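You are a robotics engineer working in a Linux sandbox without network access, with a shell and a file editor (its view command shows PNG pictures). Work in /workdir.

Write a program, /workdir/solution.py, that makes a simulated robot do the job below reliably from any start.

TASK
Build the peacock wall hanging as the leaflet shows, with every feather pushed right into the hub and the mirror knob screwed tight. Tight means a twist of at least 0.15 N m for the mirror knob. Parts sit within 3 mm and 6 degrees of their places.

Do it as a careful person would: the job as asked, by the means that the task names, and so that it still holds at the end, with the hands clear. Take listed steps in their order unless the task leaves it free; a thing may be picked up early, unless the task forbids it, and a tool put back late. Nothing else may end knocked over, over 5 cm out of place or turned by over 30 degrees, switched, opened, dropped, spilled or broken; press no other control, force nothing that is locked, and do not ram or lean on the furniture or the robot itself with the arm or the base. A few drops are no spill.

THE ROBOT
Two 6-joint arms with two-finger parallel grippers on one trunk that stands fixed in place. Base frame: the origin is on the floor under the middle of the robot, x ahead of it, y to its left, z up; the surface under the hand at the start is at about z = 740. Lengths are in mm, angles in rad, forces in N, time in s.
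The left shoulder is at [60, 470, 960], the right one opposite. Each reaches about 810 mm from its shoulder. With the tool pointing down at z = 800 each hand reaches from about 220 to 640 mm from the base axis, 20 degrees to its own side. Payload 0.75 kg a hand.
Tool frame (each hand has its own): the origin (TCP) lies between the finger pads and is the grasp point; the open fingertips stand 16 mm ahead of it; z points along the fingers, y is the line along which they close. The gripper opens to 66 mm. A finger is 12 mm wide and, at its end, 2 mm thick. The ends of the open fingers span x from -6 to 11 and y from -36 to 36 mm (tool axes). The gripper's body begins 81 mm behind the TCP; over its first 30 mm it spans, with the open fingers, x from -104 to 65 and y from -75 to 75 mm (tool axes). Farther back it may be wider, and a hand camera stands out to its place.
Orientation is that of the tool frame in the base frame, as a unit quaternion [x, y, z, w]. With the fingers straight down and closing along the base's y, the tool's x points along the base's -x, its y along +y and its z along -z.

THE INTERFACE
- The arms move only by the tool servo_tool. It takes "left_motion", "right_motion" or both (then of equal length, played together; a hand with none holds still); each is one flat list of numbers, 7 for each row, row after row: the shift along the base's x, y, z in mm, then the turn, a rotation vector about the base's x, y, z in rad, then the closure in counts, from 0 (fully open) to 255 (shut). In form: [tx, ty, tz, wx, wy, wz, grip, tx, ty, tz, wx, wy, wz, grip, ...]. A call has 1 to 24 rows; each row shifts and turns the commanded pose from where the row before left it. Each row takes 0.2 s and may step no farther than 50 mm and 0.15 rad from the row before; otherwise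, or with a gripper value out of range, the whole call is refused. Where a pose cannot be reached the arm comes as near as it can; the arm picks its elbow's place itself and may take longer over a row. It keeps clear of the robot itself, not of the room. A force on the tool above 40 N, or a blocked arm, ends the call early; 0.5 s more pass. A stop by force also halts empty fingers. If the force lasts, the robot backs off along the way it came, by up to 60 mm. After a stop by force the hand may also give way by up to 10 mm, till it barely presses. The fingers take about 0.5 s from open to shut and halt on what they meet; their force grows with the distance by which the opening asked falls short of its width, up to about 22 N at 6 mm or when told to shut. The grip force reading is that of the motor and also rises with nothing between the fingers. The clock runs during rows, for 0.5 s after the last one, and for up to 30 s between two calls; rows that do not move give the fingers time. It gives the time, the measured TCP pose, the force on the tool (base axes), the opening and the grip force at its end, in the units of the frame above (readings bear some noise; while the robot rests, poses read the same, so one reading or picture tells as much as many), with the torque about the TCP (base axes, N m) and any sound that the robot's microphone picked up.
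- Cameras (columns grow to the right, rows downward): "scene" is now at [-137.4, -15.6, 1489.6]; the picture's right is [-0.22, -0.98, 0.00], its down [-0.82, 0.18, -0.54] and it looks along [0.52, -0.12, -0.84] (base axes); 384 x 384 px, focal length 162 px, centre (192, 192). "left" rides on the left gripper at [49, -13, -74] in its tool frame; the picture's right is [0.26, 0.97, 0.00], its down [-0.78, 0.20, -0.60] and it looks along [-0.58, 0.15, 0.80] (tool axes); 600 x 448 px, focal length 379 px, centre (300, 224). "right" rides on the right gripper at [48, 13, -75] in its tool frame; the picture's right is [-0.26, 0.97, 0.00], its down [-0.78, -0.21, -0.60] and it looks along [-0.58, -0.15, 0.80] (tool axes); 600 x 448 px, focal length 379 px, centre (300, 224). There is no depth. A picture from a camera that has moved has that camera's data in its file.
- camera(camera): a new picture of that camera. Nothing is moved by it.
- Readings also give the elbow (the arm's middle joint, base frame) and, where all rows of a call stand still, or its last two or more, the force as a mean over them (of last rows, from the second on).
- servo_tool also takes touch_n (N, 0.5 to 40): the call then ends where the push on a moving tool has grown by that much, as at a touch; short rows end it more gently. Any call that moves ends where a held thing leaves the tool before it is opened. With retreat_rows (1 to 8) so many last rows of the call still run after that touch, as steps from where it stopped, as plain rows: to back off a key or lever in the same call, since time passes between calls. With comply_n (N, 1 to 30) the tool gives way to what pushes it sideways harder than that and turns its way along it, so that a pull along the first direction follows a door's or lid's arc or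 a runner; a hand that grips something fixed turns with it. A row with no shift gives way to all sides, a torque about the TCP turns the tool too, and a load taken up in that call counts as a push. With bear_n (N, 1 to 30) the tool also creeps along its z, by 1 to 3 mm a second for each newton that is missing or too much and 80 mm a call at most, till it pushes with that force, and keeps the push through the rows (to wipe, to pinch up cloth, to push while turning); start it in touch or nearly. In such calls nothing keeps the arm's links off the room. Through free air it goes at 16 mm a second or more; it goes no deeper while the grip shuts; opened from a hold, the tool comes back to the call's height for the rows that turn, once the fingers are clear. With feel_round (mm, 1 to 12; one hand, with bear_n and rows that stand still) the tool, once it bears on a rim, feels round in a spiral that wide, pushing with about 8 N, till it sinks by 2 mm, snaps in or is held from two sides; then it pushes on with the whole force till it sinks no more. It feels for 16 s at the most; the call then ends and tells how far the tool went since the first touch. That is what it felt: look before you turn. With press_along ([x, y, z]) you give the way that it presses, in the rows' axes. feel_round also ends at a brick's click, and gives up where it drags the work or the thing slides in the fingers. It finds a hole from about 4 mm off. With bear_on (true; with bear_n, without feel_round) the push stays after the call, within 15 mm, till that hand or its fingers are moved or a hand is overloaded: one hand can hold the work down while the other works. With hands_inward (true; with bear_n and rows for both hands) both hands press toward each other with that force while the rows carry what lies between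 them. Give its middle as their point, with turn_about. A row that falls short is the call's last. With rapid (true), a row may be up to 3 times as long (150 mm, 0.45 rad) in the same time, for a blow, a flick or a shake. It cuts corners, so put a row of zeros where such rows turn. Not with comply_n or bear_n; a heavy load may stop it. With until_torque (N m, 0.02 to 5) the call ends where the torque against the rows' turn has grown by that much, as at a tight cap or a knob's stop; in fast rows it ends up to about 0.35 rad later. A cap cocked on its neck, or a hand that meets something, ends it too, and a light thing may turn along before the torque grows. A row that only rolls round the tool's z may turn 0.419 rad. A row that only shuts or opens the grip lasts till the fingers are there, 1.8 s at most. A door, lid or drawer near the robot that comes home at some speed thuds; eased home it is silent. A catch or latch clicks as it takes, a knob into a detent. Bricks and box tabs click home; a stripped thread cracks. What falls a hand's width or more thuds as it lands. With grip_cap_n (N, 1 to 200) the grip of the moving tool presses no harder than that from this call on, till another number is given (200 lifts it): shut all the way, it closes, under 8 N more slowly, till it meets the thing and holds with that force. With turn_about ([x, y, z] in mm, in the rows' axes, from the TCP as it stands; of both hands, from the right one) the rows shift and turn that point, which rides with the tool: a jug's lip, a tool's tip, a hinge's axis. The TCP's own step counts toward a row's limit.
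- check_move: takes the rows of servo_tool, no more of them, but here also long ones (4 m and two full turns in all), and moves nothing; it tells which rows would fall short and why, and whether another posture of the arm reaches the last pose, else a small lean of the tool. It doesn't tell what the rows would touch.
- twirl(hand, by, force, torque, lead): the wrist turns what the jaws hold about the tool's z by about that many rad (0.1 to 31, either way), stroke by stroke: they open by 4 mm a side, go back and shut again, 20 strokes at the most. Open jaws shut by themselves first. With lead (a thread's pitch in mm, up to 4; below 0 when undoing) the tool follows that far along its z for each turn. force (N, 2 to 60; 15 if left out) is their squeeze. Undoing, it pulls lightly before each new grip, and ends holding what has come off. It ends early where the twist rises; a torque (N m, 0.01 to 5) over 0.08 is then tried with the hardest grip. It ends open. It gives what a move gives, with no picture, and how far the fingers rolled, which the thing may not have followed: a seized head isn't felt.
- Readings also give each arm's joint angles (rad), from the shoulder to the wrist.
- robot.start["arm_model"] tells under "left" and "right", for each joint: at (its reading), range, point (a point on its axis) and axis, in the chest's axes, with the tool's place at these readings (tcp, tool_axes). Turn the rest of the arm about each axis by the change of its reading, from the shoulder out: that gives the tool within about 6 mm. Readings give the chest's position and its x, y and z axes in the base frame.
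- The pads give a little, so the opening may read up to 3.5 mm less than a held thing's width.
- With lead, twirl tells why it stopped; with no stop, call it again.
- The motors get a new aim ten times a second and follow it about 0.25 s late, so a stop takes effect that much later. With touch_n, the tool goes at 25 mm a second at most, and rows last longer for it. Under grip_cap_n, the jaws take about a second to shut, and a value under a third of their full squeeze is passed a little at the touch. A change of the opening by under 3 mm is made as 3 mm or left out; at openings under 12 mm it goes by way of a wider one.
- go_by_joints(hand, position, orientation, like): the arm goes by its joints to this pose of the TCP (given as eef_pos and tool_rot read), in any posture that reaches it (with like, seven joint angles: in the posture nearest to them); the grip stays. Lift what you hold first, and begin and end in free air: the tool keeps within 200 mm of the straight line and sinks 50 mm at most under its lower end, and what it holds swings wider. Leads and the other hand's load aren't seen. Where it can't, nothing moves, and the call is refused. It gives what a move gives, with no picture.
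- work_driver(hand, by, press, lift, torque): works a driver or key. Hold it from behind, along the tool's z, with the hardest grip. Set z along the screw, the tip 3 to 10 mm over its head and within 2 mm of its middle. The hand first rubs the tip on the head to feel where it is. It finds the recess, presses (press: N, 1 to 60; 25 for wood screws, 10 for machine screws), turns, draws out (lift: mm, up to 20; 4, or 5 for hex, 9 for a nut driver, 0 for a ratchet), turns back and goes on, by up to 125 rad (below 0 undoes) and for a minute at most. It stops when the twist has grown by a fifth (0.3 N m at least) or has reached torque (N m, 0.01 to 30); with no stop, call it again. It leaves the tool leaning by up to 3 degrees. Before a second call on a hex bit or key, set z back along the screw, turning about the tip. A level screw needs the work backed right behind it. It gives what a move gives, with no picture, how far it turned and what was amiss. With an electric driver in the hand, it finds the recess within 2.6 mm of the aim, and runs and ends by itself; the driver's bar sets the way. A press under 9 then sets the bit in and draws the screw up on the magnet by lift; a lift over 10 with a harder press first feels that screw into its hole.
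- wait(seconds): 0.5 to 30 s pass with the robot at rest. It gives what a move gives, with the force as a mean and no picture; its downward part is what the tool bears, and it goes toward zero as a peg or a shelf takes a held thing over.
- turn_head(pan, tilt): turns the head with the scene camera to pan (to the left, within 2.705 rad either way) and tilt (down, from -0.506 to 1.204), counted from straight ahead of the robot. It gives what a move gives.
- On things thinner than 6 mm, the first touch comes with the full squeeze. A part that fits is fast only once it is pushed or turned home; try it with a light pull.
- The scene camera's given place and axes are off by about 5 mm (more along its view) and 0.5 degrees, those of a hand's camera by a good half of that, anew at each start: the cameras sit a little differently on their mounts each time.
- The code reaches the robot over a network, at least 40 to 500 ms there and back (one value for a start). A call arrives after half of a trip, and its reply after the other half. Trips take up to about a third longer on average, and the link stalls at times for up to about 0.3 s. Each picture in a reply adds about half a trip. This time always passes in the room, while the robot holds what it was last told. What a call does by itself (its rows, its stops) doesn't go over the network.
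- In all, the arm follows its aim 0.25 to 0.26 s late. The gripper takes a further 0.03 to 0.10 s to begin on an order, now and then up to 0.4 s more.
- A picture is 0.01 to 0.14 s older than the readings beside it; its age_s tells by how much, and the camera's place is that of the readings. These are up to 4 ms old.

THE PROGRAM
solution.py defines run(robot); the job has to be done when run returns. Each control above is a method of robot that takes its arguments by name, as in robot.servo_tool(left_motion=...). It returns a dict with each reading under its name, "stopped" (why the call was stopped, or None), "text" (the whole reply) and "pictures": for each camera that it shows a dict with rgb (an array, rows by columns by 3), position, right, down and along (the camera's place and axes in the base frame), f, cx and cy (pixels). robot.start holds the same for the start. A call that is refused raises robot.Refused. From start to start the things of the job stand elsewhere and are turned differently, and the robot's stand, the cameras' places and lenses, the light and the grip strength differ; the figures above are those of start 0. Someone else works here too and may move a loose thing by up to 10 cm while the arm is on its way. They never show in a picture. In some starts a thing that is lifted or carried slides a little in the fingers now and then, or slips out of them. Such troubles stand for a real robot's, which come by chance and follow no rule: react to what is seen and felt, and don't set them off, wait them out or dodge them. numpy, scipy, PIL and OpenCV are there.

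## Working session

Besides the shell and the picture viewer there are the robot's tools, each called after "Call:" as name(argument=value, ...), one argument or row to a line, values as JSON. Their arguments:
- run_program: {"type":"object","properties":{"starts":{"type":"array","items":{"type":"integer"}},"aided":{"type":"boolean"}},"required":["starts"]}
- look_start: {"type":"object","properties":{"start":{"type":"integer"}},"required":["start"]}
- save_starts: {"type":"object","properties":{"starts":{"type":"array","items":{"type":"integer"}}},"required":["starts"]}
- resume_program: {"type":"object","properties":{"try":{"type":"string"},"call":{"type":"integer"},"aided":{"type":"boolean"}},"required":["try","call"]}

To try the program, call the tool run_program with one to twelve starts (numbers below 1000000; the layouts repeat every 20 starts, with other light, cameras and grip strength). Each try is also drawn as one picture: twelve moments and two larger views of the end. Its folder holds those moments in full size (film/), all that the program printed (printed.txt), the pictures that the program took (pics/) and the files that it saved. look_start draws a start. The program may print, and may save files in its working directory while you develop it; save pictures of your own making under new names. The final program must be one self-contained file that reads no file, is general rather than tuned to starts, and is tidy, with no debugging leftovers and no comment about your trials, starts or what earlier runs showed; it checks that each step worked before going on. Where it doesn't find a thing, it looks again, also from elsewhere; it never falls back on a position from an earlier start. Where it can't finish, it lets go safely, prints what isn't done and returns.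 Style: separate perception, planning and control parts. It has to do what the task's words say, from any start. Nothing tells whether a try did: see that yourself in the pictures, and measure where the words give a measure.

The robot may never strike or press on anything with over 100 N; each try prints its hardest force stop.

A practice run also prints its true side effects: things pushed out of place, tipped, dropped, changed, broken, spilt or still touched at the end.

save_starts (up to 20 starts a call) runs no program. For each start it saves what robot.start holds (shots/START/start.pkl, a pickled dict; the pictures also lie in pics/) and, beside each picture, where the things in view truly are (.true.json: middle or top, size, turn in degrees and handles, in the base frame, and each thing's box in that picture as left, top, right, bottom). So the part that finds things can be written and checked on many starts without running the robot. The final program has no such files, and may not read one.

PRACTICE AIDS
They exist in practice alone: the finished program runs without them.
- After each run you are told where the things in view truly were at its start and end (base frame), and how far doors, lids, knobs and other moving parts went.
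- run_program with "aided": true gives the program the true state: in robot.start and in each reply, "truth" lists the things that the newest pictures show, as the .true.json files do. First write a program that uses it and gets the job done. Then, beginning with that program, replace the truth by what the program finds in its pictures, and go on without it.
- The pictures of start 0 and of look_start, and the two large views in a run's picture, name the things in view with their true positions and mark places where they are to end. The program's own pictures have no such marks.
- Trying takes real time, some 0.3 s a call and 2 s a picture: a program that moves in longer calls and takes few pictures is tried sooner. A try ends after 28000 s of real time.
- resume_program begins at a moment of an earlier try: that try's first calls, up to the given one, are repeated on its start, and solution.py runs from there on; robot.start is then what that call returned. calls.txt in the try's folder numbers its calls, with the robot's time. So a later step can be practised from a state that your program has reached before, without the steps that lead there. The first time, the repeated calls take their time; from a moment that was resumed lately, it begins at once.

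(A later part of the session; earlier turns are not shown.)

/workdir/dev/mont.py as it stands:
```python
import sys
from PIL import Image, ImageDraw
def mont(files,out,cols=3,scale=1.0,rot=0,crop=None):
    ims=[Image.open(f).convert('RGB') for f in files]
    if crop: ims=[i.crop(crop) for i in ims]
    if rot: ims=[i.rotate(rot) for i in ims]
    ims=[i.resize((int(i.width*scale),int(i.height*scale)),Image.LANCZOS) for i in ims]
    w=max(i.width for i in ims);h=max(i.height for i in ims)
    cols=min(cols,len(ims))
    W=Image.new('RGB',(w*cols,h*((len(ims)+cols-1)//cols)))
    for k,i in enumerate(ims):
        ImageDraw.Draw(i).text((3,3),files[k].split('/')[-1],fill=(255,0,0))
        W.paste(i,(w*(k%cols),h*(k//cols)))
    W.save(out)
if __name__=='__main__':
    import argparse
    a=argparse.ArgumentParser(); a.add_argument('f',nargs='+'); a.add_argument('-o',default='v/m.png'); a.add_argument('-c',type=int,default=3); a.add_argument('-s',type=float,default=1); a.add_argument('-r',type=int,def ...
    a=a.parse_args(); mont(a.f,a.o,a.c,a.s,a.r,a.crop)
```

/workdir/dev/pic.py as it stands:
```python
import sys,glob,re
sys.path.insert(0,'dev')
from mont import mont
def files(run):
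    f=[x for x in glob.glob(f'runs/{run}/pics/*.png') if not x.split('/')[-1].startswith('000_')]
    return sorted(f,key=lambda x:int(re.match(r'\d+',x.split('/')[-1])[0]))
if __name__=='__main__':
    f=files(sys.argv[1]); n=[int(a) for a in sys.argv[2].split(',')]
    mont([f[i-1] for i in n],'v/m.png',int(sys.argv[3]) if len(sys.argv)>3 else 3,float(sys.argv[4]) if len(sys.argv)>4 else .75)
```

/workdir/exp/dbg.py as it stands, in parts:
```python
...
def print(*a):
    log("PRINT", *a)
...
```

Call:
run_program(
  starts=[12000,12001,12003,12005,12006,12008,12010,12011,12014,12016,12017,12019],
)

```text
start 12000: the program ran to its end; ended at 1379 s after 779 calls; force stops 0; side effects: none; picture: runs/075_start12000/film.png
truly, at the start (base frame, mm): peacock board middle [408.0, -76.0, 766.0], turned 9.0 degrees; long feather middle [252.0, 247.0, 750.0], turned -91.0 degrees; short feather middle [286.0, -267.0, 750.0], turned 167.0 degrees; long feather middle [310.0, 247.0, 750.0], turned -91.0 degrees; short feather middle [300.0, -322.0, 750.0], turned 0.0 degrees; long feather middle [368.0, 246.0, 750.0], turned -91.0 degrees; short feather middle [300.0, -378.0, 750.0], turned 0.0 degrees; long feather middle [426.0, 245.0, 750.0], turned -91.0 degrees; short feather middle [300.0, -434.0, 750.0], turned 0.0 degrees; long feather middle [645.0, 282.0, 745.0], turned -51.0 degrees; peacock wing middle [411.0, -301.0, 750.0], turned -90.0 degrees; peacock wing middle [499.0, -303.0, 750.0], turned -90.0 degrees; peacock body middle [477.0, -417.0, 750.0], turned -90.0 degrees; mirror knob middle [374.0, -416.0, 752.0], turned -90.0 degrees; peacock piece tray middle [400.0, -350.0, 746.0], turned -90.0 degrees; long feather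 tray middle [368.0, 246.0, 746.0], turned -91.0 degrees
truly, at the end (base frame, mm): peacock board middle [366.0, -52.0, 766.0], turned 5.0 degrees; long feather middle [362.0, -12.0, 755.0], turned 95.0 degrees; long feather middle [418.0, -27.0, 755.0], turned 55.0 degrees; short feather middle [342.0, -38.0, 755.0], turned 115.0 degrees; long feather middle [309.0, -36.0, 755.0], turned 135.0 degrees; long feather middle [284.0, -88.0, 755.0], turned 175.0 degrees; short feather middle [311.0, -69.0, 755.0], turned 154.0 degrees; long feather middle [452.0, -74.0, 755.0], turned 16.0 degrees; peacock wing middle [340.0, -116.0, 770.0], turned 5.0 degrees; peacock wing middle [402.0, -111.0, 770.0], turned 5.0 degrees; peacock body middle [369.0, -81.0, 780.0], turned 5.0 degrees; peacock piece tray middle [400.0, -350.0, 746.0], turned -90.0 degrees; long feather tray middle [368.0, 246.0, 746.0], turned -91.0 degrees
Setback: stopped in row 10 (right hand): the held thing left the tool; the commanded pose is now the measured one
Setback: the long feather is not where it was
Setback: the fingers did not get round the long feather
The peacock is built, and its knob is tight.

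start 12001: the program ran to its end; ended at 1190 s after 726 calls; force stops 0; side effects: none; picture: runs/075_start12001/film.png
truly, at the start (base frame, mm): peacock board middle [417.0, -65.0, 766.0], turned -177.0 degrees; long feather middle [285.0, 269.0, 750.0], turned -72.0 degrees; short feather middle [288.0, -306.0, 750.0], turned 12.0 degrees; long feather middle [340.0, 287.0, 750.0], turned -72.0 degrees; short feather middle [305.0, -359.0, 750.0], turned 47.0 degrees; long feather middle [395.0, 305.0, 750.0], turned -72.0 degrees; short feather middle [312.0, -415.0, 750.0], turned 12.0 degrees; long feather middle [451.0, 323.0, 750.0], turned -72.0 degrees; short feather middle [323.0, -470.0, 750.0], turned 12.0 degrees; long feather middle [512.0, 367.0, 750.0], turned -66.0 degrees; peacock wing middle [394.0, -359.0, 750.0], turned 31.0 degrees; peacock wing middle [490.0, -320.0, 750.0], turned 155.0 degrees; peacock body middle [492.0, -417.0, 750.0], turned -78.0 degrees; mirror knob middle [392.0, -437.0, 752.0], turned -78.0 degrees; peacock piece tray middle [404.0, -367.0, 746.0], turned -78.0 degrees; long feather tray middle [395.0, 305.0, 746.0], turned -72.0 degrees
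truly, at the end (base frame, mm): peacock board middle [370.0, -73.0, 766.0], turned -174.0 degrees; long feather middle [375.0, -113.0, 755.0], turned -84.0 degrees; short feather middle [314.0, -66.0, 755.0], turned -143.0 degrees; long feather middle [284.0, -51.0, 755.0], turned -165.0 degrees; long feather middle [317.0, -98.0, 755.0], turned -126.0 degrees; long feather middle [427.0, -87.0, 755.0], turned -44.0 degrees; short feather middle [350.0, -91.0, 755.0], turned -104.0 degrees; long feather middle [451.0, -34.0, 755.0], turned -3.0 degrees; peacock wing middle [395.0, -8.0, 770.0], turned -174.0 degrees; peacock wing middle [333.0, -14.0, 770.0], turned -174.0 degrees; peacock body middle [366.0, -43.0, 779.0], turned -174.0 degrees; mirror knob middle [365.0, -16.0, 791.0], turned -68.0 degrees; peacock piece tray middle [404.0, -367.0, 746.0], turned -78.0 degrees; long feather tray middle [396.0, 305.0, 746.0], turned -72.0 degrees
The peacock is built, and its knob is tight.

start 12003: the program ran to its end; ended at 1317 s after 784 calls; force stops 0; side effects: none; picture: runs/075_start12003/film.png
truly, at the start (base frame, mm): peacock board middle [481.0, 7.0, 766.0], turned 5.0 degrees; long feather middle [369.0, 314.0, 750.0], turned -82.0 degrees; short feather middle [400.0, -266.0, 750.0], turned 0.0 degrees; long feather middle [427.0, 322.0, 750.0], turned -82.0 degrees; short feather middle [400.0, -322.0, 750.0], turned 0.0 degrees; long feather middle [484.0, 330.0, 750.0], turned -82.0 degrees; short feather middle [400.0, -378.0, 750.0], turned 0.0 degrees; long feather middle [542.0, 338.0, 750.0], turned -82.0 degrees; short feather middle [400.0, -434.0, 750.0], turned 0.0 degrees; long feather middle [599.0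, 346.0, 750.0], turned -82.0 degrees; peacock wing middle [487.0, -268.0, 750.0], turned -176.0 degrees; peacock wing middle [599.0, -303.0, 750.0], turned -90.0 degrees; peacock body middle [577.0, -417.0, 750.0], turned -90.0 degrees; mirror knob middle [474.0, -416.0, 752.0], turned -90.0 degrees; peacock piece tray middle [500.0, -350.0, 746.0], turned -90.0 degrees; long feather tray middle [484.0, 330.0, 746.0], turned -82.0 degrees
truly, at the end (base frame, mm): peacock board middle [390.0, 62.0, 766.0], turned 0.0 degrees; long feather middle [306.0, 34.0, 755.0], turned 168.0 degrees; short feather middle [445.0, 50.0, 755.0], turned 31.0 degrees; long feather middle [390.0, 103.0, 755.0], turned 89.0 degrees; short feather middle [335.0, 50.0, 755.0], turned 149.0 degrees; long feather middle [473.0, 33.0, 755.0], turned 10.0 degrees; short feather middle [368.0, 78.0, 755.0], turned 111.0 degrees; long feather middle [336.0, 83.0, 755.0], turned 129.0 degrees; short feather middle [412.0, 78.0, 755.0], turned 70.0 degrees; long feather middle [444.0, 83.0, 755.0], turned 51.0 degrees; peacock wing middle [358.0, 0.0, 770.0], turned 0.0 degrees; peacock wing middle [421.0, 0.0, 770.0], turned 0.0 degrees; peacock body middle [391.0, 32.0, 780.0], turned 0.0 degrees; mirror knob middle [390.0, 6.0, 792.0], turned -100.0 degrees; long feather tray middle [484.0, 330.0, 746.0], turned -82.0 degrees; peacock piece tray middle [500.0, -350.0, 746.0], turned -90.0 degrees
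The peacock is built, and its knob is tight.

start 12005: the program ran to its end; ended at 1155 s after 700 calls; force stops 0; side effects: none; picture: runs/075_start12005/film.png
truly, at the start (base frame, mm): peacock board middle [450.0, 102.0, 766.0], turned 10.0 degrees; long feather middle [322.0, 421.0, 750.0], turned -97.0 degrees; short feather middle [353.0, -171.0, 750.0], turned 169.0 degrees; long feather middle [380.0, 413.0, 750.0], turned -97.0 degrees; short feather middle [346.0, -222.0, 750.0], turned -4.0 degrees; long feather middle [437.0, 406.0, 750.0], turned -97.0 degrees; short feather middle [342.0, -278.0, 750.0], turned -4.0 degrees; long feather middle [495.0, 399.0, 750.0], turned -97.0 degrees; short feather middle [339.0, -334.0, 750.0], turned -4.0 degrees; long feather middle [553.0, 391.0, 750.0], turned -97.0 degrees; peacock wing middle [454.0, -250.0, 750.0], turned -106.0 degrees; peacock wing middle [552.0, -187.0, 750.0], turned -135.0 degrees; peacock body middle [516.0, -328.0, 750.0], turned -94.0 degrees; mirror knob middle [414.0, -320.0, 752.0], turned -94.0 degrees; long feather tray middle [437.0, 406.0, 746.0], turned -97.0 degrees; peacock leaflet middle [752.0, 118.0, 873.0], turned -90.0 degrees
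truly, at the end (base frame, mm): peacock board middle [356.0, 45.0, 766.0], turned 10.0 degrees; long feather middle [299.0, 55.0, 755.0], turned 140.0 degrees; short feather middle [374.0, 65.0, 755.0], turned 81.0 degrees; long feather middle [407.0, 75.0, 755.0], turned 60.0 degrees; short feather middle [413.0, 42.0, 755.0], turned 40.0 degrees; long feather middle [278.0, 0.0, 755.0], turned -179.0 degrees; short feather middle [331.0, 57.0, 755.0], turned 121.0 degrees; long feather middle [349.0, 85.0, 755.0], turned 100.0 degrees; short feather middle [302.0, 22.0, 755.0], turned 162.0 degrees; long feather middle [443.0, 30.0, 755.0], turned 20.0 degrees; peacock wing middle [336.0, -21.0, 770.0], turned 10.0 degrees; peacock wing middle [397.0, -10.0, 770.0], turned 10.0 degrees; peacock body middle [362.0, 16.0, 780.0], turned 10.0 degrees; mirror knob middle [366.0, -11.0, 792.0], turned -102.0 degrees; long feather tray middle [437.0, 406.0, 746.0], turned -97.0 degrees; peacock piece tray middle [444.0, -256.0, 746.0], turned -94.0 degrees
The peacock is built, and its knob is tight.

start 12006: the program ran to its end; ended at 1884 s after 979 calls; force stops 0; side effects: none; picture: runs/075_start12006/film.png
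truly, at the start (base frame, mm): peacock board middle [502.0, 119.0, 766.0], turned -164.0 degrees; long feather middle [364.0, 491.0, 750.0], turned -98.0 degrees; short feather middle [403.0, -134.0, 750.0], turned -2.0 degrees; long feather middle [422.0, 483.0, 750.0], turned -98.0 degrees; short feather middle [401.0, -190.0, 750.0], turned -2.0 degrees; long feather middle [479.0, 475.0, 750.0], turned -98.0 degrees; short feather middle [398.0, -246.0, 750.0], turned -2.0 degrees; long feather middle [537.0, 467.0, 750.0], turned -98.0 degrees; short feather middle [396.0, -302.0, 750.0], turned -2.0 degrees; long feather middle [707.0, 431.0, 745.0], turned 45.0 degrees; peacock wing middle [490.0, -127.0, 750.0], turned -64.0 degrees; peacock wing middle [573.0, -210.0, 750.0], turned 80.0 degrees; peacock body middle [573.0, -292.0, 750.0], turned -92.0 degrees; mirror knob middle [471.0, -287.0, 752.0], turned -92.0 degrees; long feather tray middle [479.0, 475.0, 746.0], turned -98.0 degrees; peacock piece tray middle [500.0, -222.0, 746.0], turned -92.0 degrees
truly, at the end (base frame, mm): peacock board middle [419.0, 86.0, 766.0], turned -164.0 degrees; long feather middle [492.0, 137.0, 755.0], turned 5.0 degrees; short feather middle [402.0, 65.0, 755.0], turned -94.0 degrees; long feather middle [429.0, 47.0, 755.0], turned -75.0 degrees; short feather middle [444.0, 77.0, 755.0], turned -54.0 degrees; long feather middle [476.0, 80.0, 755.0], turned -36.0 degrees; short feather middle [469.0, 113.0, 755.0], turned -16.0 degrees; long feather middle [372.0, 52.0, 755.0], turned -114.0 degrees; short feather middle [363.0, 83.0, 755.0], turned -133.0 degrees; long feather middle [330.0, 92.0, 755.0], turned -154.0 degrees; peacock wing middle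 [433.0, 154.0, 770.0], turned -165.0 degrees; peacock wing middle [372.0, 137.0, 770.0], turned -165.0 degrees; peacock body middle [410.0, 115.0, 779.0], turned -165.0 degrees; mirror knob middle [404.0, 141.0, 791.0], turned 50.0 degrees; long feather tray middle [479.0, 475.0, 746.0], turned -98.0 degrees; peacock piece tray middle [499.0, -222.0, 746.0], turned -92.0 degrees
Setback: the fingers did not get round the left wing
Setback: the knob is not where it was
Setback: the knob is not where it was
The peacock is built, and its knob is tight.

start 12008: the program ran to its end; ended at 1431 s after 849 calls; force stops 0; side effects: none; picture: runs/075_start12008/film.png
truly, at the start (base frame, mm): peacock board middle [437.0, 41.0, 766.0], turned -160.0 degrees; long feather middle [328.0, 379.0, 750.0], turned -99.0 degrees; short feather middle [327.0, -179.0, 750.0], turned 1.0 degrees; long feather middle [385.0, 371.0, 750.0], turned -99.0 degrees; short feather middle [328.0, -235.0, 750.0], turned 1.0 degrees; long feather middle [443.0, 362.0, 750.0], turned -99.0 degrees; short feather middle [329.0, -291.0, 750.0], turned 1.0 degrees; long feather middle [500.0, 353.0, 750.0], turned -99.0 degrees; short feather middle [330.0, -347.0, 750.0], turned 1.0 degrees; long feather middle [557.0, 345.0, 750.0], turned -99.0 degrees; peacock wing middle [426.0, -177.0, 750.0], turned -76.0 degrees; peacock wing middle [527.0, -213.0, 750.0], turned -89.0 degrees; peacock body middle [506.0, -327.0, 750.0], turned -89.0 degrees; mirror knob middle [404.0, -328.0, 752.0], turned -89.0 degrees; peacock piece tray middle [428.0, -261.0, 746.0], turned -89.0 degrees; long feather tray middle [443.0, 362.0, 746.0], turned -99.0 degrees
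truly, at the end (base frame, mm): peacock board middle [362.0, 55.0, 766.0], turned -156.0 degrees; long feather middle [322.0, 14.0, 755.0], turned -104.0 degrees; short feather middle [389.0, 49.0, 755.0], turned -46.0 degrees; long feather middle [275.0, 48.0, 755.0], turned -145.0 degrees; short feather middle [349.0, 32.0, 755.0], turned -85.0 degrees; long feather middle [379.0, 18.0, 755.0], turned -66.0 degrees; short feather middle [408.0, 89.0, 755.0], turned -7.0 degrees; long feather middle [421.0, 59.0, 755.0], turned -26.0 degrees; short feather middle [307.0, 44.0, 755.0], turned -123.0 degrees; long feather middle [426.0, 117.0, 755.0], turned 14.0 degrees; peacock wing middle [366.0, 124.0, 770.0], turned -156.0 degrees; peacock wing middle [309.0, 99.0, 770.0], turned -156.0 degrees; peacock body middle [349.0, 82.0, 780.0], turned -156.0 degrees; mirror knob middle [339.0, 107.0, 792.0], turned -83.0 degrees; long feather tray middle [443.0, 362.0, 746.0], turned -99.0 degrees; peacock piece tray middle [428.0, -261.0, 746.0], turned -89.0 degrees
Setback: the long feather is not where it was
Setback: the left wing does not go in
Setback: stopped in row 6 (right hand): the held thing left the tool; the commanded pose is now the measured one
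The peacock is built, and its knob is tight.

start 12010: the program ran to its end; ended at 1878 s after 967 calls; force stops 0; side effects: none; picture: runs/075_start12010/film.png
truly, at the start (base frame, mm): peacock board middle [421.0, -4.0, 766.0], turned 162.0 degrees; long feather middle [299.0, 315.0, 750.0], turned -87.0 degrees; short feather middle [329.0, -242.0, 750.0], turned 167.0 degrees; long feather middle [357.0, 318.0, 750.0], turned -87.0 degrees; short feather middle [341.0, -320.0, 750.0], turned -3.0 degrees; long feather middle [415.0, 321.0, 750.0], turned -87.0 degrees; short feather middle [338.0, -375.0, 750.0], turned -3.0 degrees; long feather middle [472.0, 324.0, 750.0], turned -87.0 degrees; short feather middle [336.0, -431.0, 750.0], turned -3.0 degrees; long feather middle [671.0, 310.0, 745.0], turned -130.0 degrees; peacock wing middle [434.0, -290.0, 750.0], turned -73.0 degrees; peacock wing middle [527.0, -267.0, 750.0], turned 23.0 degrees; peacock body middle [513.0, -422.0, 750.0], turned -93.0 degrees; mirror knob middle [411.0, -417.0, 752.0], turned -93.0 degrees; peacock piece tray middle [439.0, -352.0, 746.0], turned -93.0 degrees; long feather tray middle [415.0, 321.0, 746.0], turned -87.0 degrees
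truly, at the end (base frame, mm): peacock board middle [356.0, 29.0, 766.0], turned 167.0 degrees; long feather middle [298.0, 22.0, 755.0], turned -144.0 degrees; short feather middle [413.0, 29.0, 755.0], turned -43.0 degrees; long feather middle [445.0, 38.0, 755.0], turned -23.0 degrees; short feather middle [332.0, 18.0, 755.0], turned -123.0 degrees; long feather middle [346.0, -10.0, 755.0], turned -105.0 degrees; short feather middle [373.0, 8.0, 755.0], turned -85.0 degrees; long feather middle [282.0, 76.0, 755.0], turned 177.0 degrees; short feather middle [305.0, 53.0, 755.0], turned -162.0 degrees; long feather middle [404.0, -4.0, 755.0], turned -64.0 degrees; peacock wing middle [400.0, 82.0, 770.0], turned 167.0 degrees; peacock wing middle [340.0, 96.0, 770.0], turned 167.0 degrees; peacock body middle [362.0, 59.0, 779.0], turned 167.0 degrees; mirror knob middle [369.0, 84.0, 791.0], turned -98.0 degrees; peacock piece tray middle [439.0, -352.0, 746.0], turned -93.0 degrees; long feather tray middle [415.0, 321.0, 746.0], turned -87.0 degrees
Setback: the left wing does not go in
The peacock is built, and its knob is tight.

start 12011: the program ran to its end; ended at 1294 s after 713 calls; force stops 0; side effects: none; picture: runs/075_start12011/film.png
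truly, at the start (base frame, mm): peacock board middle [472.0, 29.0, 766.0], turned -95.0 degrees; long feather middle [339.0, 379.0, 750.0], turned -100.0 degrees; short feather middle [331.0, -205.0, 750.0], turned -176.0 degrees; long feather middle [397.0, 369.0, 750.0], turned -100.0 degrees; short feather middle [350.0, -272.0, 750.0], turned 0.0 degrees; long feather middle [454.0, 359.0, 750.0], turned -100.0 degrees; short feather middle [350.0, -328.0, 750.0], turned 0.0 degrees; long feather middle [511.0, 348.0, 750.0], turned -100.0 degrees; short feather middle [350.0, -384.0, 750.0], turned 0.0 degrees; long feather middle [568.0, 338.0, 750.0], turned -100.0 degrees; peacock wing middle [448.0, -222.0, 750.0], turned -1.0 degrees; peacock wing middle [533.0, -281.0, 750.0], turned -32.0 degrees; peacock body middle [527.0, -367.0, 750.0], turned -90.0 degrees; long feather tray middle [454.0, 358.0, 746.0], turned -100.0 degrees; peacock piece tray middle [450.0, -300.0, 746.0], turned -90.0 degrees
truly, at the end (base frame, mm): peacock board middle [348.0, 63.0, 766.0], turned -93.0 degrees; long feather middle [323.0, 148.0, 755.0], turned 77.0 degrees; short feather middle [338.0, 119.0, 755.0], turned 58.0 degrees; long feather middle [388.0, 61.0, 755.0], turned -3.0 degrees; short feather middle [365.0, 84.0, 755.0], turned 17.0 degrees; long feather middle [312.0, -20.0, 755.0], turned -85.0 degrees; short feather middle [362.0, 40.0, 755.0], turned -23.0 degrees; long feather middle [371.0, 117.0, 755.0], turned 38.0 degrees; short feather middle [332.0, 8.0, 755.0], turned -64.0 degrees; long feather middle [365.0, 7.0, 755.0], turned -44.0 degrees; peacock wing middle [288.0, 97.0, 770.0], turned -93.0 degrees; peacock wing middle [285.0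, 35.0, 770.0], turned -93.0 degrees; peacock body middle [318.0, 63.0, 780.0], turned -94.0 degrees; mirror knob middle [291.0, 66.0, 792.0], turned -92.0 degrees; long feather tray middle [454.0, 359.0, 746.0], turned -100.0 degrees; peacock piece tray middle [450.0, -300.0, 746.0], turned -90.0 degrees
Setback: the seat is out of reach with this grasp
The peacock is built, and its knob is tight.

start 12014: the program ran to its end; ended at 1350 s after 743 calls; force stops 0; side effects: none; picture: runs/075_start12014/film.png
truly, at the start (base frame, mm): peacock board middle [374.0, -42.0, 766.0], turned 27.0 degrees; long feather middle [282.0, 349.0, 750.0], turned -96.0 degrees; short feather middle [273.0, -267.0, 750.0], turned -1.0 degrees; long feather middle [339.0, 343.0, 750.0], turned -96.0 degrees; short feather middle [272.0, -323.0, 750.0], turned -1.0 degrees; long feather middle [397.0, 337.0, 750.0], turned -96.0 degrees; short feather middle [271.0, -379.0, 750.0], turned -1.0 degrees; long feather middle [455.0, 331.0, 750.0], turned -96.0 degrees; short feather middle [270.0, -435.0, 750.0], turned -1.0 degrees; long feather middle [512.0, 325.0, 750.0], turned -96.0 degrees; peacock wing middle [370.0, -265.0, 750.0], turned -62.0 degrees; peacock wing middle [471.0, -308.0, 750.0], turned -91.0 degrees; peacock body middle [447.0, -422.0, 750.0], turned -91.0 degrees; mirror knob middle [344.0, -418.0, 752.0], turned -91.0 degrees; peacock piece tray middle [372.0, -353.0, 746.0], turned -91.0 degrees; long feather tray middle [397.0, 337.0, 746.0], turned -96.0 degrees
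truly, at the end (base frame, mm): peacock board middle [354.0, 5.0, 766.0], turned 20.0 degrees; long feather middle [400.0, 43.0, 755.0], turned 68.0 degrees; short feather middle [306.0, -26.0, 755.0], turned 172.0 degrees; long feather middle [296.0, 6.0, 755.0], turned 150.0 degrees; short feather middle [370.0, 28.0, 755.0], turned 89.0 degrees; long feather middle [444.0, 5.0, 755.0], turned 28.0 degrees; short feather middle [411.0, 12.0, 755.0], turned 48.0 degrees; long feather middle [339.0, 43.0, 755.0], turned 111.0 degrees; short feather middle [327.0, 12.0, 755.0], turned 132.0 degrees; long feather middle [286.0, -52.0, 755.0], turned -170.0 degrees; peacock wing middle [346.0, -63.0, 770.0], turned 20.0 degrees; peacock wing middle [405.0, -42.0, 770.0], turned 20.0 degrees; peacock body middle [366.0, -22.0, 780.0], turned 20.0 degrees; mirror knob middle [374.0, -48.0, 792.0], turned -100.0 degrees; peacock piece tray middle [372.0, -353.0, 746.0], turned -91.0 degrees; long feather tray middle [397.0, 337.0, 746.0], turned -96.0 degrees
Setback: the right wing is not where it was
The peacock is built, and its knob is tight.

start 12016: the program ran to its end; ended at 1429 s after 774 calls; force stops 0; side effects: none; picture: runs/075_start12016/film.png
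truly, at the start (base frame, mm): peacock board middle [504.0, 96.0, 766.0], turned 170.0 degrees; long feather middle [379.0, 388.0, 750.0], turned -90.0 degrees; short feather middle [395.0, -176.0, 750.0], turned 3.0 degrees; long feather middle [437.0, 388.0, 750.0], turned -90.0 degrees; short feather middle [398.0, -231.0, 750.0], turned 3.0 degrees; long feather middle [495.0, 387.0, 750.0], turned -90.0 degrees; short feather middle [401.0, -287.0, 750.0], turned 3.0 degrees; long feather middle [553.0, 387.0, 750.0], turned -90.0 degrees; short feather middle [405.0, -343.0, 750.0], turned 3.0 degrees; long feather middle [704.0, 461.0, 745.0], turned -130.0 degrees; peacock wing middle [513.0, -243.0, 750.0], turned 122.0 degrees; peacock wing middle [596.0, -201.0, 750.0], turned -87.0 degrees; peacock body middle [580.0, -316.0, 750.0], turned -87.0 degrees; peacock piece tray middle [500.0, -254.0, 746.0], turned -87.0 degrees; long feather tray middle [495.0, 387.0, 746.0], turned -90.0 degrees
truly, at the end (base frame, mm): peacock board middle [367.0, 59.0, 766.0], turned 164.0 degrees; long feather middle [356.0, 20.0, 755.0], turned -107.0 degrees; short feather middle [318.0, 86.0, 755.0], turned -166.0 degrees; long feather middle [295.0, 111.0, 755.0], turned 174.0 degrees; short feather middle [424.0, 56.0, 755.0], turned -46.0 degrees; long feather middle [457.0, 64.0, 755.0], turned -26.0 degrees; short feather middle [384.0, 38.0, 755.0], turned -87.0 degrees; long feather middle [309.0, 55.0, 755.0], turned -146.0 degrees; short feather middle [342.0, 51.0, 755.0], turned -126.0 degrees; long feather middle [413.0, 24.0, 755.0], turned -68.0 degrees; peacock wing middle [414.0, 110.0, 770.0], turned 164.0 degrees; peacock wing middle [354.0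, 127.0, 770.0], turned 164.0 degrees; peacock body middle [375.0, 88.0, 780.0], turned 164.0 degrees; mirror knob middle [383.0, 114.0, 792.0], turned -149.0 degrees; long feather tray middle [495.0, 387.0, 746.0], turned -90.0 degrees; peacock piece tray middle [500.0, -254.0, 746.0], turned -87.0 degrees
The peacock is built, and its knob is tight.

start 12017: the program ran to its end; ended at 1242 s after 657 calls; force stops 0; side effects: none; picture: runs/075_start12017/film.png
truly, at the start (base frame, mm): peacock board middle [416.0, 78.0, 766.0], turned -88.0 degrees; long feather middle [337.0, 431.0, 750.0], turned -104.0 degrees; short feather middle [363.0, -169.0, 750.0], turned 0.0 degrees; long feather middle [393.0, 418.0, 750.0], turned -104.0 degrees; short feather middle [363.0, -225.0, 750.0], turned 0.0 degrees; long feather middle [449.0, 404.0, 750.0], turned -104.0 degrees; short feather middle [364.0, -281.0, 750.0], turned 0.0 degrees; long feather middle [506.0, 390.0, 750.0], turned -104.0 degrees; short feather middle [364.0, -337.0, 750.0], turned 0.0 degrees; long feather middle [579.0, 428.0, 750.0], turned -80.0 degrees; peacock wing middle [454.0, -199.0, 750.0], turned -176.0 degrees; peacock wing middle [539.0, -220.0, 750.0], turned 45.0 degrees; peacock body middle [541.0, -319.0, 750.0], turned -90.0 degrees; mirror knob middle [438.0, -319.0, 752.0], turned -90.0 degrees; peacock piece tray middle [464.0, -252.0, 746.0], turned -90.0 degrees; long feather tray middle [449.0, 404.0, 746.0], turned -104.0 degrees
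truly, at the end (base frame, mm): peacock board middle [316.0, 51.0, 766.0], turned -88.0 degrees; long feather middle [357.0, 53.0, 755.0], turned 2.0 degrees; short feather middle [300.0, 106.0, 755.0], turned 63.0 degrees; long feather middle [283.0, 133.0, 755.0], turned 82.0 degrees; short feather middle [330.0, 74.0, 755.0], turned 25.0 degrees; long feather middle [333.0, 107.0, 755.0], turned 43.0 degrees; short feather middle [332.0, 29.0, 755.0], turned -19.0 degrees; long feather middle [338.0, -3.0, 755.0], turned -38.0 degrees; short feather middle [305.0, -5.0, 755.0], turned -57.0 degrees; long feather middle [290.0, -34.0, 755.0], turned -77.0 degrees; peacock wing middle [252.0, 79.0, 770.0], turned -87.0 degrees; peacock wing middle [255.0, 17.0, 770.0], turned -87.0 degrees; peacock body middle [285.0, 49.0, 780.0], turned -87.0 degrees; mirror knob middle [259.0, 49.0, 792.0], turned -122.0 degrees; long feather tray middle [449.0, 404.0, 746.0], turned -104.0 degrees; peacock piece tray middle [464.0, -252.0, 746.0], turned -90.0 degrees
The peacock is built, and its knob is tight.

start 12019: the program ran to its end; ended at 1572 s after 860 calls; force stops 0; side effects: none; picture: runs/075_start12019/film.png
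truly, at the start (base frame, mm): peacock board middle [496.0, -16.0, 766.0], turned -6.0 degrees; long feather middle [368.0, 312.0, 750.0], turned -87.0 degrees; short feather middle [381.0, -281.0, 750.0], turned 3.0 degrees; long feather middle [425.0, 315.0, 750.0], turned -87.0 degrees; short feather middle [383.0, -340.0, 750.0], turned 162.0 degrees; long feather middle [483.0, 318.0, 750.0], turned -87.0 degrees; short feather middle [387.0, -393.0, 750.0], turned 3.0 degrees; long feather middle [541.0, 322.0, 750.0], turned -87.0 degrees; short feather middle [391.0, -449.0, 750.0], turned 3.0 degrees; long feather middle [742.0, 288.0, 745.0], turned 136.0 degrees; peacock wing middle [494.0, -309.0, 750.0], turned -87.0 degrees; peacock wing middle [584.0, -255.0, 750.0], turned -162.0 degrees; peacock body middle [566.0, -422.0, 750.0], turned -87.0 degrees; mirror knob middle [463.0, -427.0, 752.0], turned -87.0 degrees; peacock piece tray middle [485.0, -359.0, 746.0], turned -87.0 degrees; long feather tray middle [483.0, 318.0, 746.0], turned -87.0 degrees
truly, at the end (base frame, mm): peacock board middle [412.0, 10.0, 766.0], turned -8.0 degrees; long feather middle [360.0, 37.0, 755.0], turned 122.0 degrees; short feather middle [466.0, -10.0, 755.0], turned 23.0 degrees; long feather middle [324.0, -10.0, 755.0], turned 164.0 degrees; short feather middle [435.0, 22.0, 755.0], turned 63.0 degrees; long feather middle [468.0, 23.0, 755.0], turned 42.0 degrees; short feather middle [392.0, 28.0, 755.0], turned 103.0 degrees; long feather middle [417.0, 51.0, 755.0], turned 82.0 degrees; short feather middle [354.0, 6.0, 755.0], turned 141.0 degrees; long feather middle [490.0, -31.0, 755.0], turned 2.0 degrees; peacock wing middle [372.0, -47.0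, 770.0], turned -8.0 degrees; peacock wing middle [434.0, -56.0, 770.0], turned -8.0 degrees; peacock body middle [408.0, -20.0, 780.0], turned -8.0 degrees; mirror knob middle [404.0, -47.0, 792.0], turned -98.0 degrees; peacock piece tray middle [473.0, -380.0, 746.0], turned -90.0 degrees; long feather tray middle [483.0, 318.0, 746.0], turned -87.0 degrees
Setback: stopped in row 4 (left hand): the held thing left the tool; the commanded pose is now the measured one
Setback: the fingers missed the right wing
The peacock is built, and its knob is tight.
```

```bash
cd /workdir && cat dev/ver.py | head -60; cat dev/last.py
```

```text
"""errors of the parts against their seats, from true middles and yaws"""
exec(open('dev/lib.py').read())
import re
def errors(things):
    b=[t for t in things if t[0]=='peacock board'][0]
    R=rot_z(b[2]*DEG); B=pose(np.array(b[1])*(1,1,0)-R@np.r_[SHAPES['board'].middle[:2],0]+750*UP,R)
    out={}
    for name,c,yaw in things:
        key={'peacock wing':'wing','peacock body':'body','mirror knob':'knob'}.get(name,name)
        cand=[]
        for i,s in enumerate(SEATS):
            if key in s.shape.name:
                want=B@s.place; m=apply(want,s.shape.centre)
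                cand.append((norm(m-c),i,0 if s.shape.round else wrap(yaw*DEG-yaw_of(want))/DEG))
        if cand: e,i,a=min(cand); out[i]=(e,a)
    return out
def show(tag,things):
    e=errors(things); print(tag,'seen %d'%len(e),'missing',[i for i in range(13) if i not in e],'max %.1f mm'%max(v[0] for v in e.values()),'%.0f deg'%max(abs(v[1]) for v in e.values()))
if __name__=='__main__':
    if sys.argv[1]=='text':
        for line in open(sys.argv[2]):
            if line.strip():
                tag,rest=line.split(':',1); th=[]
                for item in rest.split(';'):
                    k,*v=item.split(); v=list(map(float,v))
                    th.append(({'B':'peacock board','L':'long feather','S':'short feather','W':'peacock wing','Y':'peacock body','K':'mirror knob'}[k],np.array(v[:3]),v[3]))
                show(tag,th)
    else:
        for run in sys.argv[1:]:
            T,S=pickle.load(open(f'runs/{run}/truth.pkl','rb'))
            n=max(sorted(T)[-3:],key=lambda n:(len(T[n]),n))
            tl=max([t.get('tilt') or 0 for k in T for t in T[k] if t['name']=='peacock board'])
            show(run+' tilt %d'%tl,[(t['name'],np.array(t['centre']),t['yaw']) for t in T[n]])
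import sys,os
sys.path.insert(0,'dev')
from pic import files
from mont import mont
runs=sorted(r for r in os.listdir('runs') if r.startswith(sys.argv[1]))
print(runs)
mont([files(r)[-int(sys.argv[2])] for r in runs],'v/m.png',4,0.75)
```

```bash
cd /workdir && grep -q "def wrap" dev/lib.py || sed -i 's/^import re$/import re\nwrap=lambda a:(a+np.pi)%(2*np.pi)-np.pi/' dev/ver.py; cat > /tmp/e75.txt <<'E'
12000: B 366 -52 766 5; L 362 -12 755 95; L 418 -27 755 55; S 342 -38 755 115; L 309 -36 755 135; L 284 -88 755 175; S 311 -69 755 154; L 452 -74 755 16; W 340 -116 770 5; W 402 -111 770 5; Y 369 -81 780 5
12001: B 370 -73 766 -174; L 375 -113 755 -84; S 314 -66 755 -143; L 284 -51 755 -165; L 317 -98 755 -126; L 427 -87 755 -44; S 350 -91 755 -104; L 451 -34 755 -3; W 395 -8 770 -174; W 333 -14 770 -174; Y 366 -43 779 -174; K 365 -16 791 -68
12003: B 390 62 766 0; L 306 34 755 168; S 445 50 755 31; L 390 103 755 89; S 335 50 755 149; L 473 33 755 10; S 368 78 755 111; L 336 83 755 129; S 412 78 755 70; L 444 83 755 51; W 358 0 770 0; W 421 0 770 0; Y 391 32 780 0; K 390 6 792 -100
12005: B 356 45 766 10; L 299 55 755 140; S 374 65 755 81; L 407 75 755 60; S 413 42 755 40; L 278 0 755 -179; S 331 57 755 121; L 349 85 755 100; S 302 22 755 162; L 443 30 755 20; W 336 -21 770 10; W 397 -10 770 10; Y 362 16 780 10; K 366 -11 792 -102
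12006: B 419 86 766 -164; L 492 137 755 5; S 402 65 755 -94; L 429 47 755 -75; S 444 77 755 -54; L 476 80 755 -36; S 469 113 755 -16; L 372 52 755 -114; S 363 83 755 -133; L 330 92 755 -154; W 433 154 770 -165; W 372 137 770 -165; Y 410 115 779 -165; K 404 141 791 50
12008: B 362 55 766 -156; L 322 14 755 -104; S 389 49 755 -46; L 275 48 755 -145; S 349 32 755 -85; L 379 18 755 -66; S 408 89 755 -7; L 421 59 755 -26; S 307 44 755 -123; L 426 117 755 14; W 366 124 770 -156; W 309 99 770 -156; Y 349 82 780 -156; K 339 107 792 -83
12010: B 356 29 766 167; L 298 22 755 -144; S 413 29 755 -43; L 445 38 755 -23; S 332 18 755 -123; L 346 -10 755 -105; S 373 8 755 -85; L 282 76 755 177; S 305 53 755 -162; L 404 -4 755 -64; W 400 82 770 167; W 340 96 770 167; Y 362 59 779 167; K 369 84 791 -98
12011: B 348 63 766 -93; L 323 148 755 77; S 338 119 755 58; L 388 61 755 -3; S 365 84 755 17; L 312 -20 755 -85; S 362 40 755 -23; L 371 117 755 38; S 332 8 755 -64; L 365 7 755 -44; W 288 97 770 -93; W 285 35 770 -93; Y 318 63 780 -94; K 291 66 792 -92
12014: B 354 5 766 20; L 400 43 755 68; S 306 -26 755 172; L 296 6 755 150; S 370 28 755 89; L 444 5 755 28; S 411 12 755 48; L 339 43 755 111; S 327 12 755 132; L 286 -52 755 -170; W 346 -63 770 20; W 405 -42 770 20; Y 366 -22 780 20; K 374 -48 792 -100
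12016: B 367 59 766 164; L 356 20 755 -107; S 318 86 755 -166; L 295 111 755 174; S 424 56 755 -46; L 457 64 755 -26; S 384 38 755 -87; L 309 55 755 -146; S 342 51 755 -126; L 413 24 755 -68; W 414 110 770 164; W 354 127 770 164; Y 375 88 780 164; K 383 114 792 -149
12017: B 316 51 766 -88; L 357 53 755 2; S 300 106 755 63; L 283 133 755 82; S 330 74 755 25; L 333 107 755 43; S 332 29 755 -19; L 338 -3 755 -38; S 305 -5 755 -57; L 290 -34 755 -77; W 252 79 770 -87; W 255 17 770 -87; Y 285 49 780 -87; K 259 49 792 -122
12019: B 412 10 766 -8; L 360 37 755 122; S 466 -10 755 23; L 324 -10 755 164; S 435 22 755 63; L 468 23 755 42; S 392 28 755 103; L 417 51 755 82; S 354 6 755 141; L 490 -31 755 2; W 372 -47 770 -8; W 434 -56 770 -8; Y 408 -20 780 -8; K 404 -47 792 -98
E
python3 dev/ver.py text /tmp/e75.txt; python3 dev/last.py 075 1
```

```text
12000 seen 10 missing [0, 1, 12] max 1.9 mm 1 deg
12001 seen 11 missing [2, 3] max 1.2 mm 2 deg
12003 seen 13 missing [] max 2.3 mm 2 deg
12005 seen 13 missing [] max 1.8 mm 2 deg
12006 seen 13 missing [] max 2.0 mm 2 deg
12008 seen 13 missing [] max 1.9 mm 3 deg
12010 seen 13 missing [] max 1.8 mm 2 deg
12011 seen 13 missing [] max 1.7 mm 2 deg
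12014 seen 13 missing [] max 1.6 mm 2 deg
12016 seen 13 missing [] max 1.6 mm 2 deg
12017 seen 13 missing [] max 1.7 mm 3 deg
12019 seen 13 missing [] max 1.9 mm 2 deg
['075_start12000', '075_start12001', '075_start12003', '075_start12005', '075_start12006', '075_start12008', '075_start12010', '075_start12011', '075_start12014', '075_start12016', '075_start12017', '075_start12019']
```

View /workdir/v/m.png

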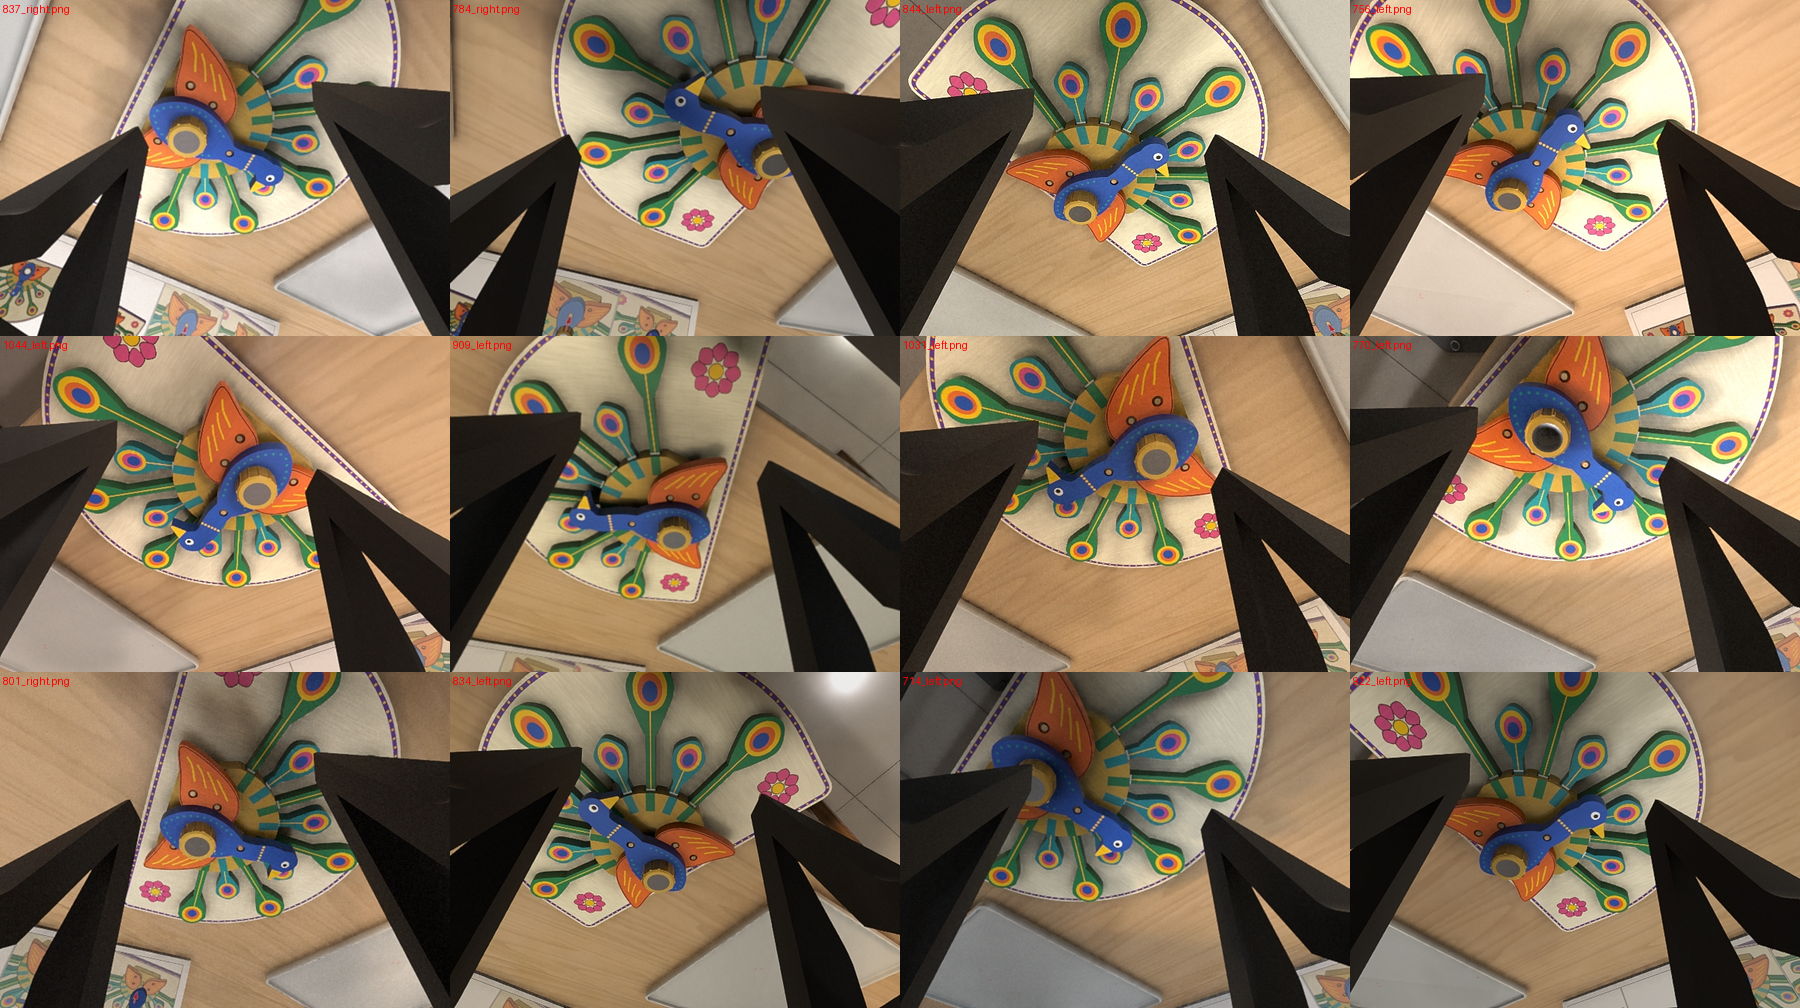

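```bash
cd /workdir && python3 - <<'E'
import sys,os
sys.path.insert(0,'dev')
from pic import files
from mont import mont
fs=files('075_start12000')[-3:]+files('075_start12001')[-3:]
print(fs)
mont(fs,'v/m.png',3,1.0)
E
```

```text
['runs/075_start12000/pics/820_right.png', 'runs/075_start12000/pics/835_right.png', 'runs/075_start12000/pics/837_right.png', 'runs/075_start12001/pics/734_left.png', 'runs/075_start12001/pics/782_right.png', 'runs/075_start12001/pics/784_right.png']
```

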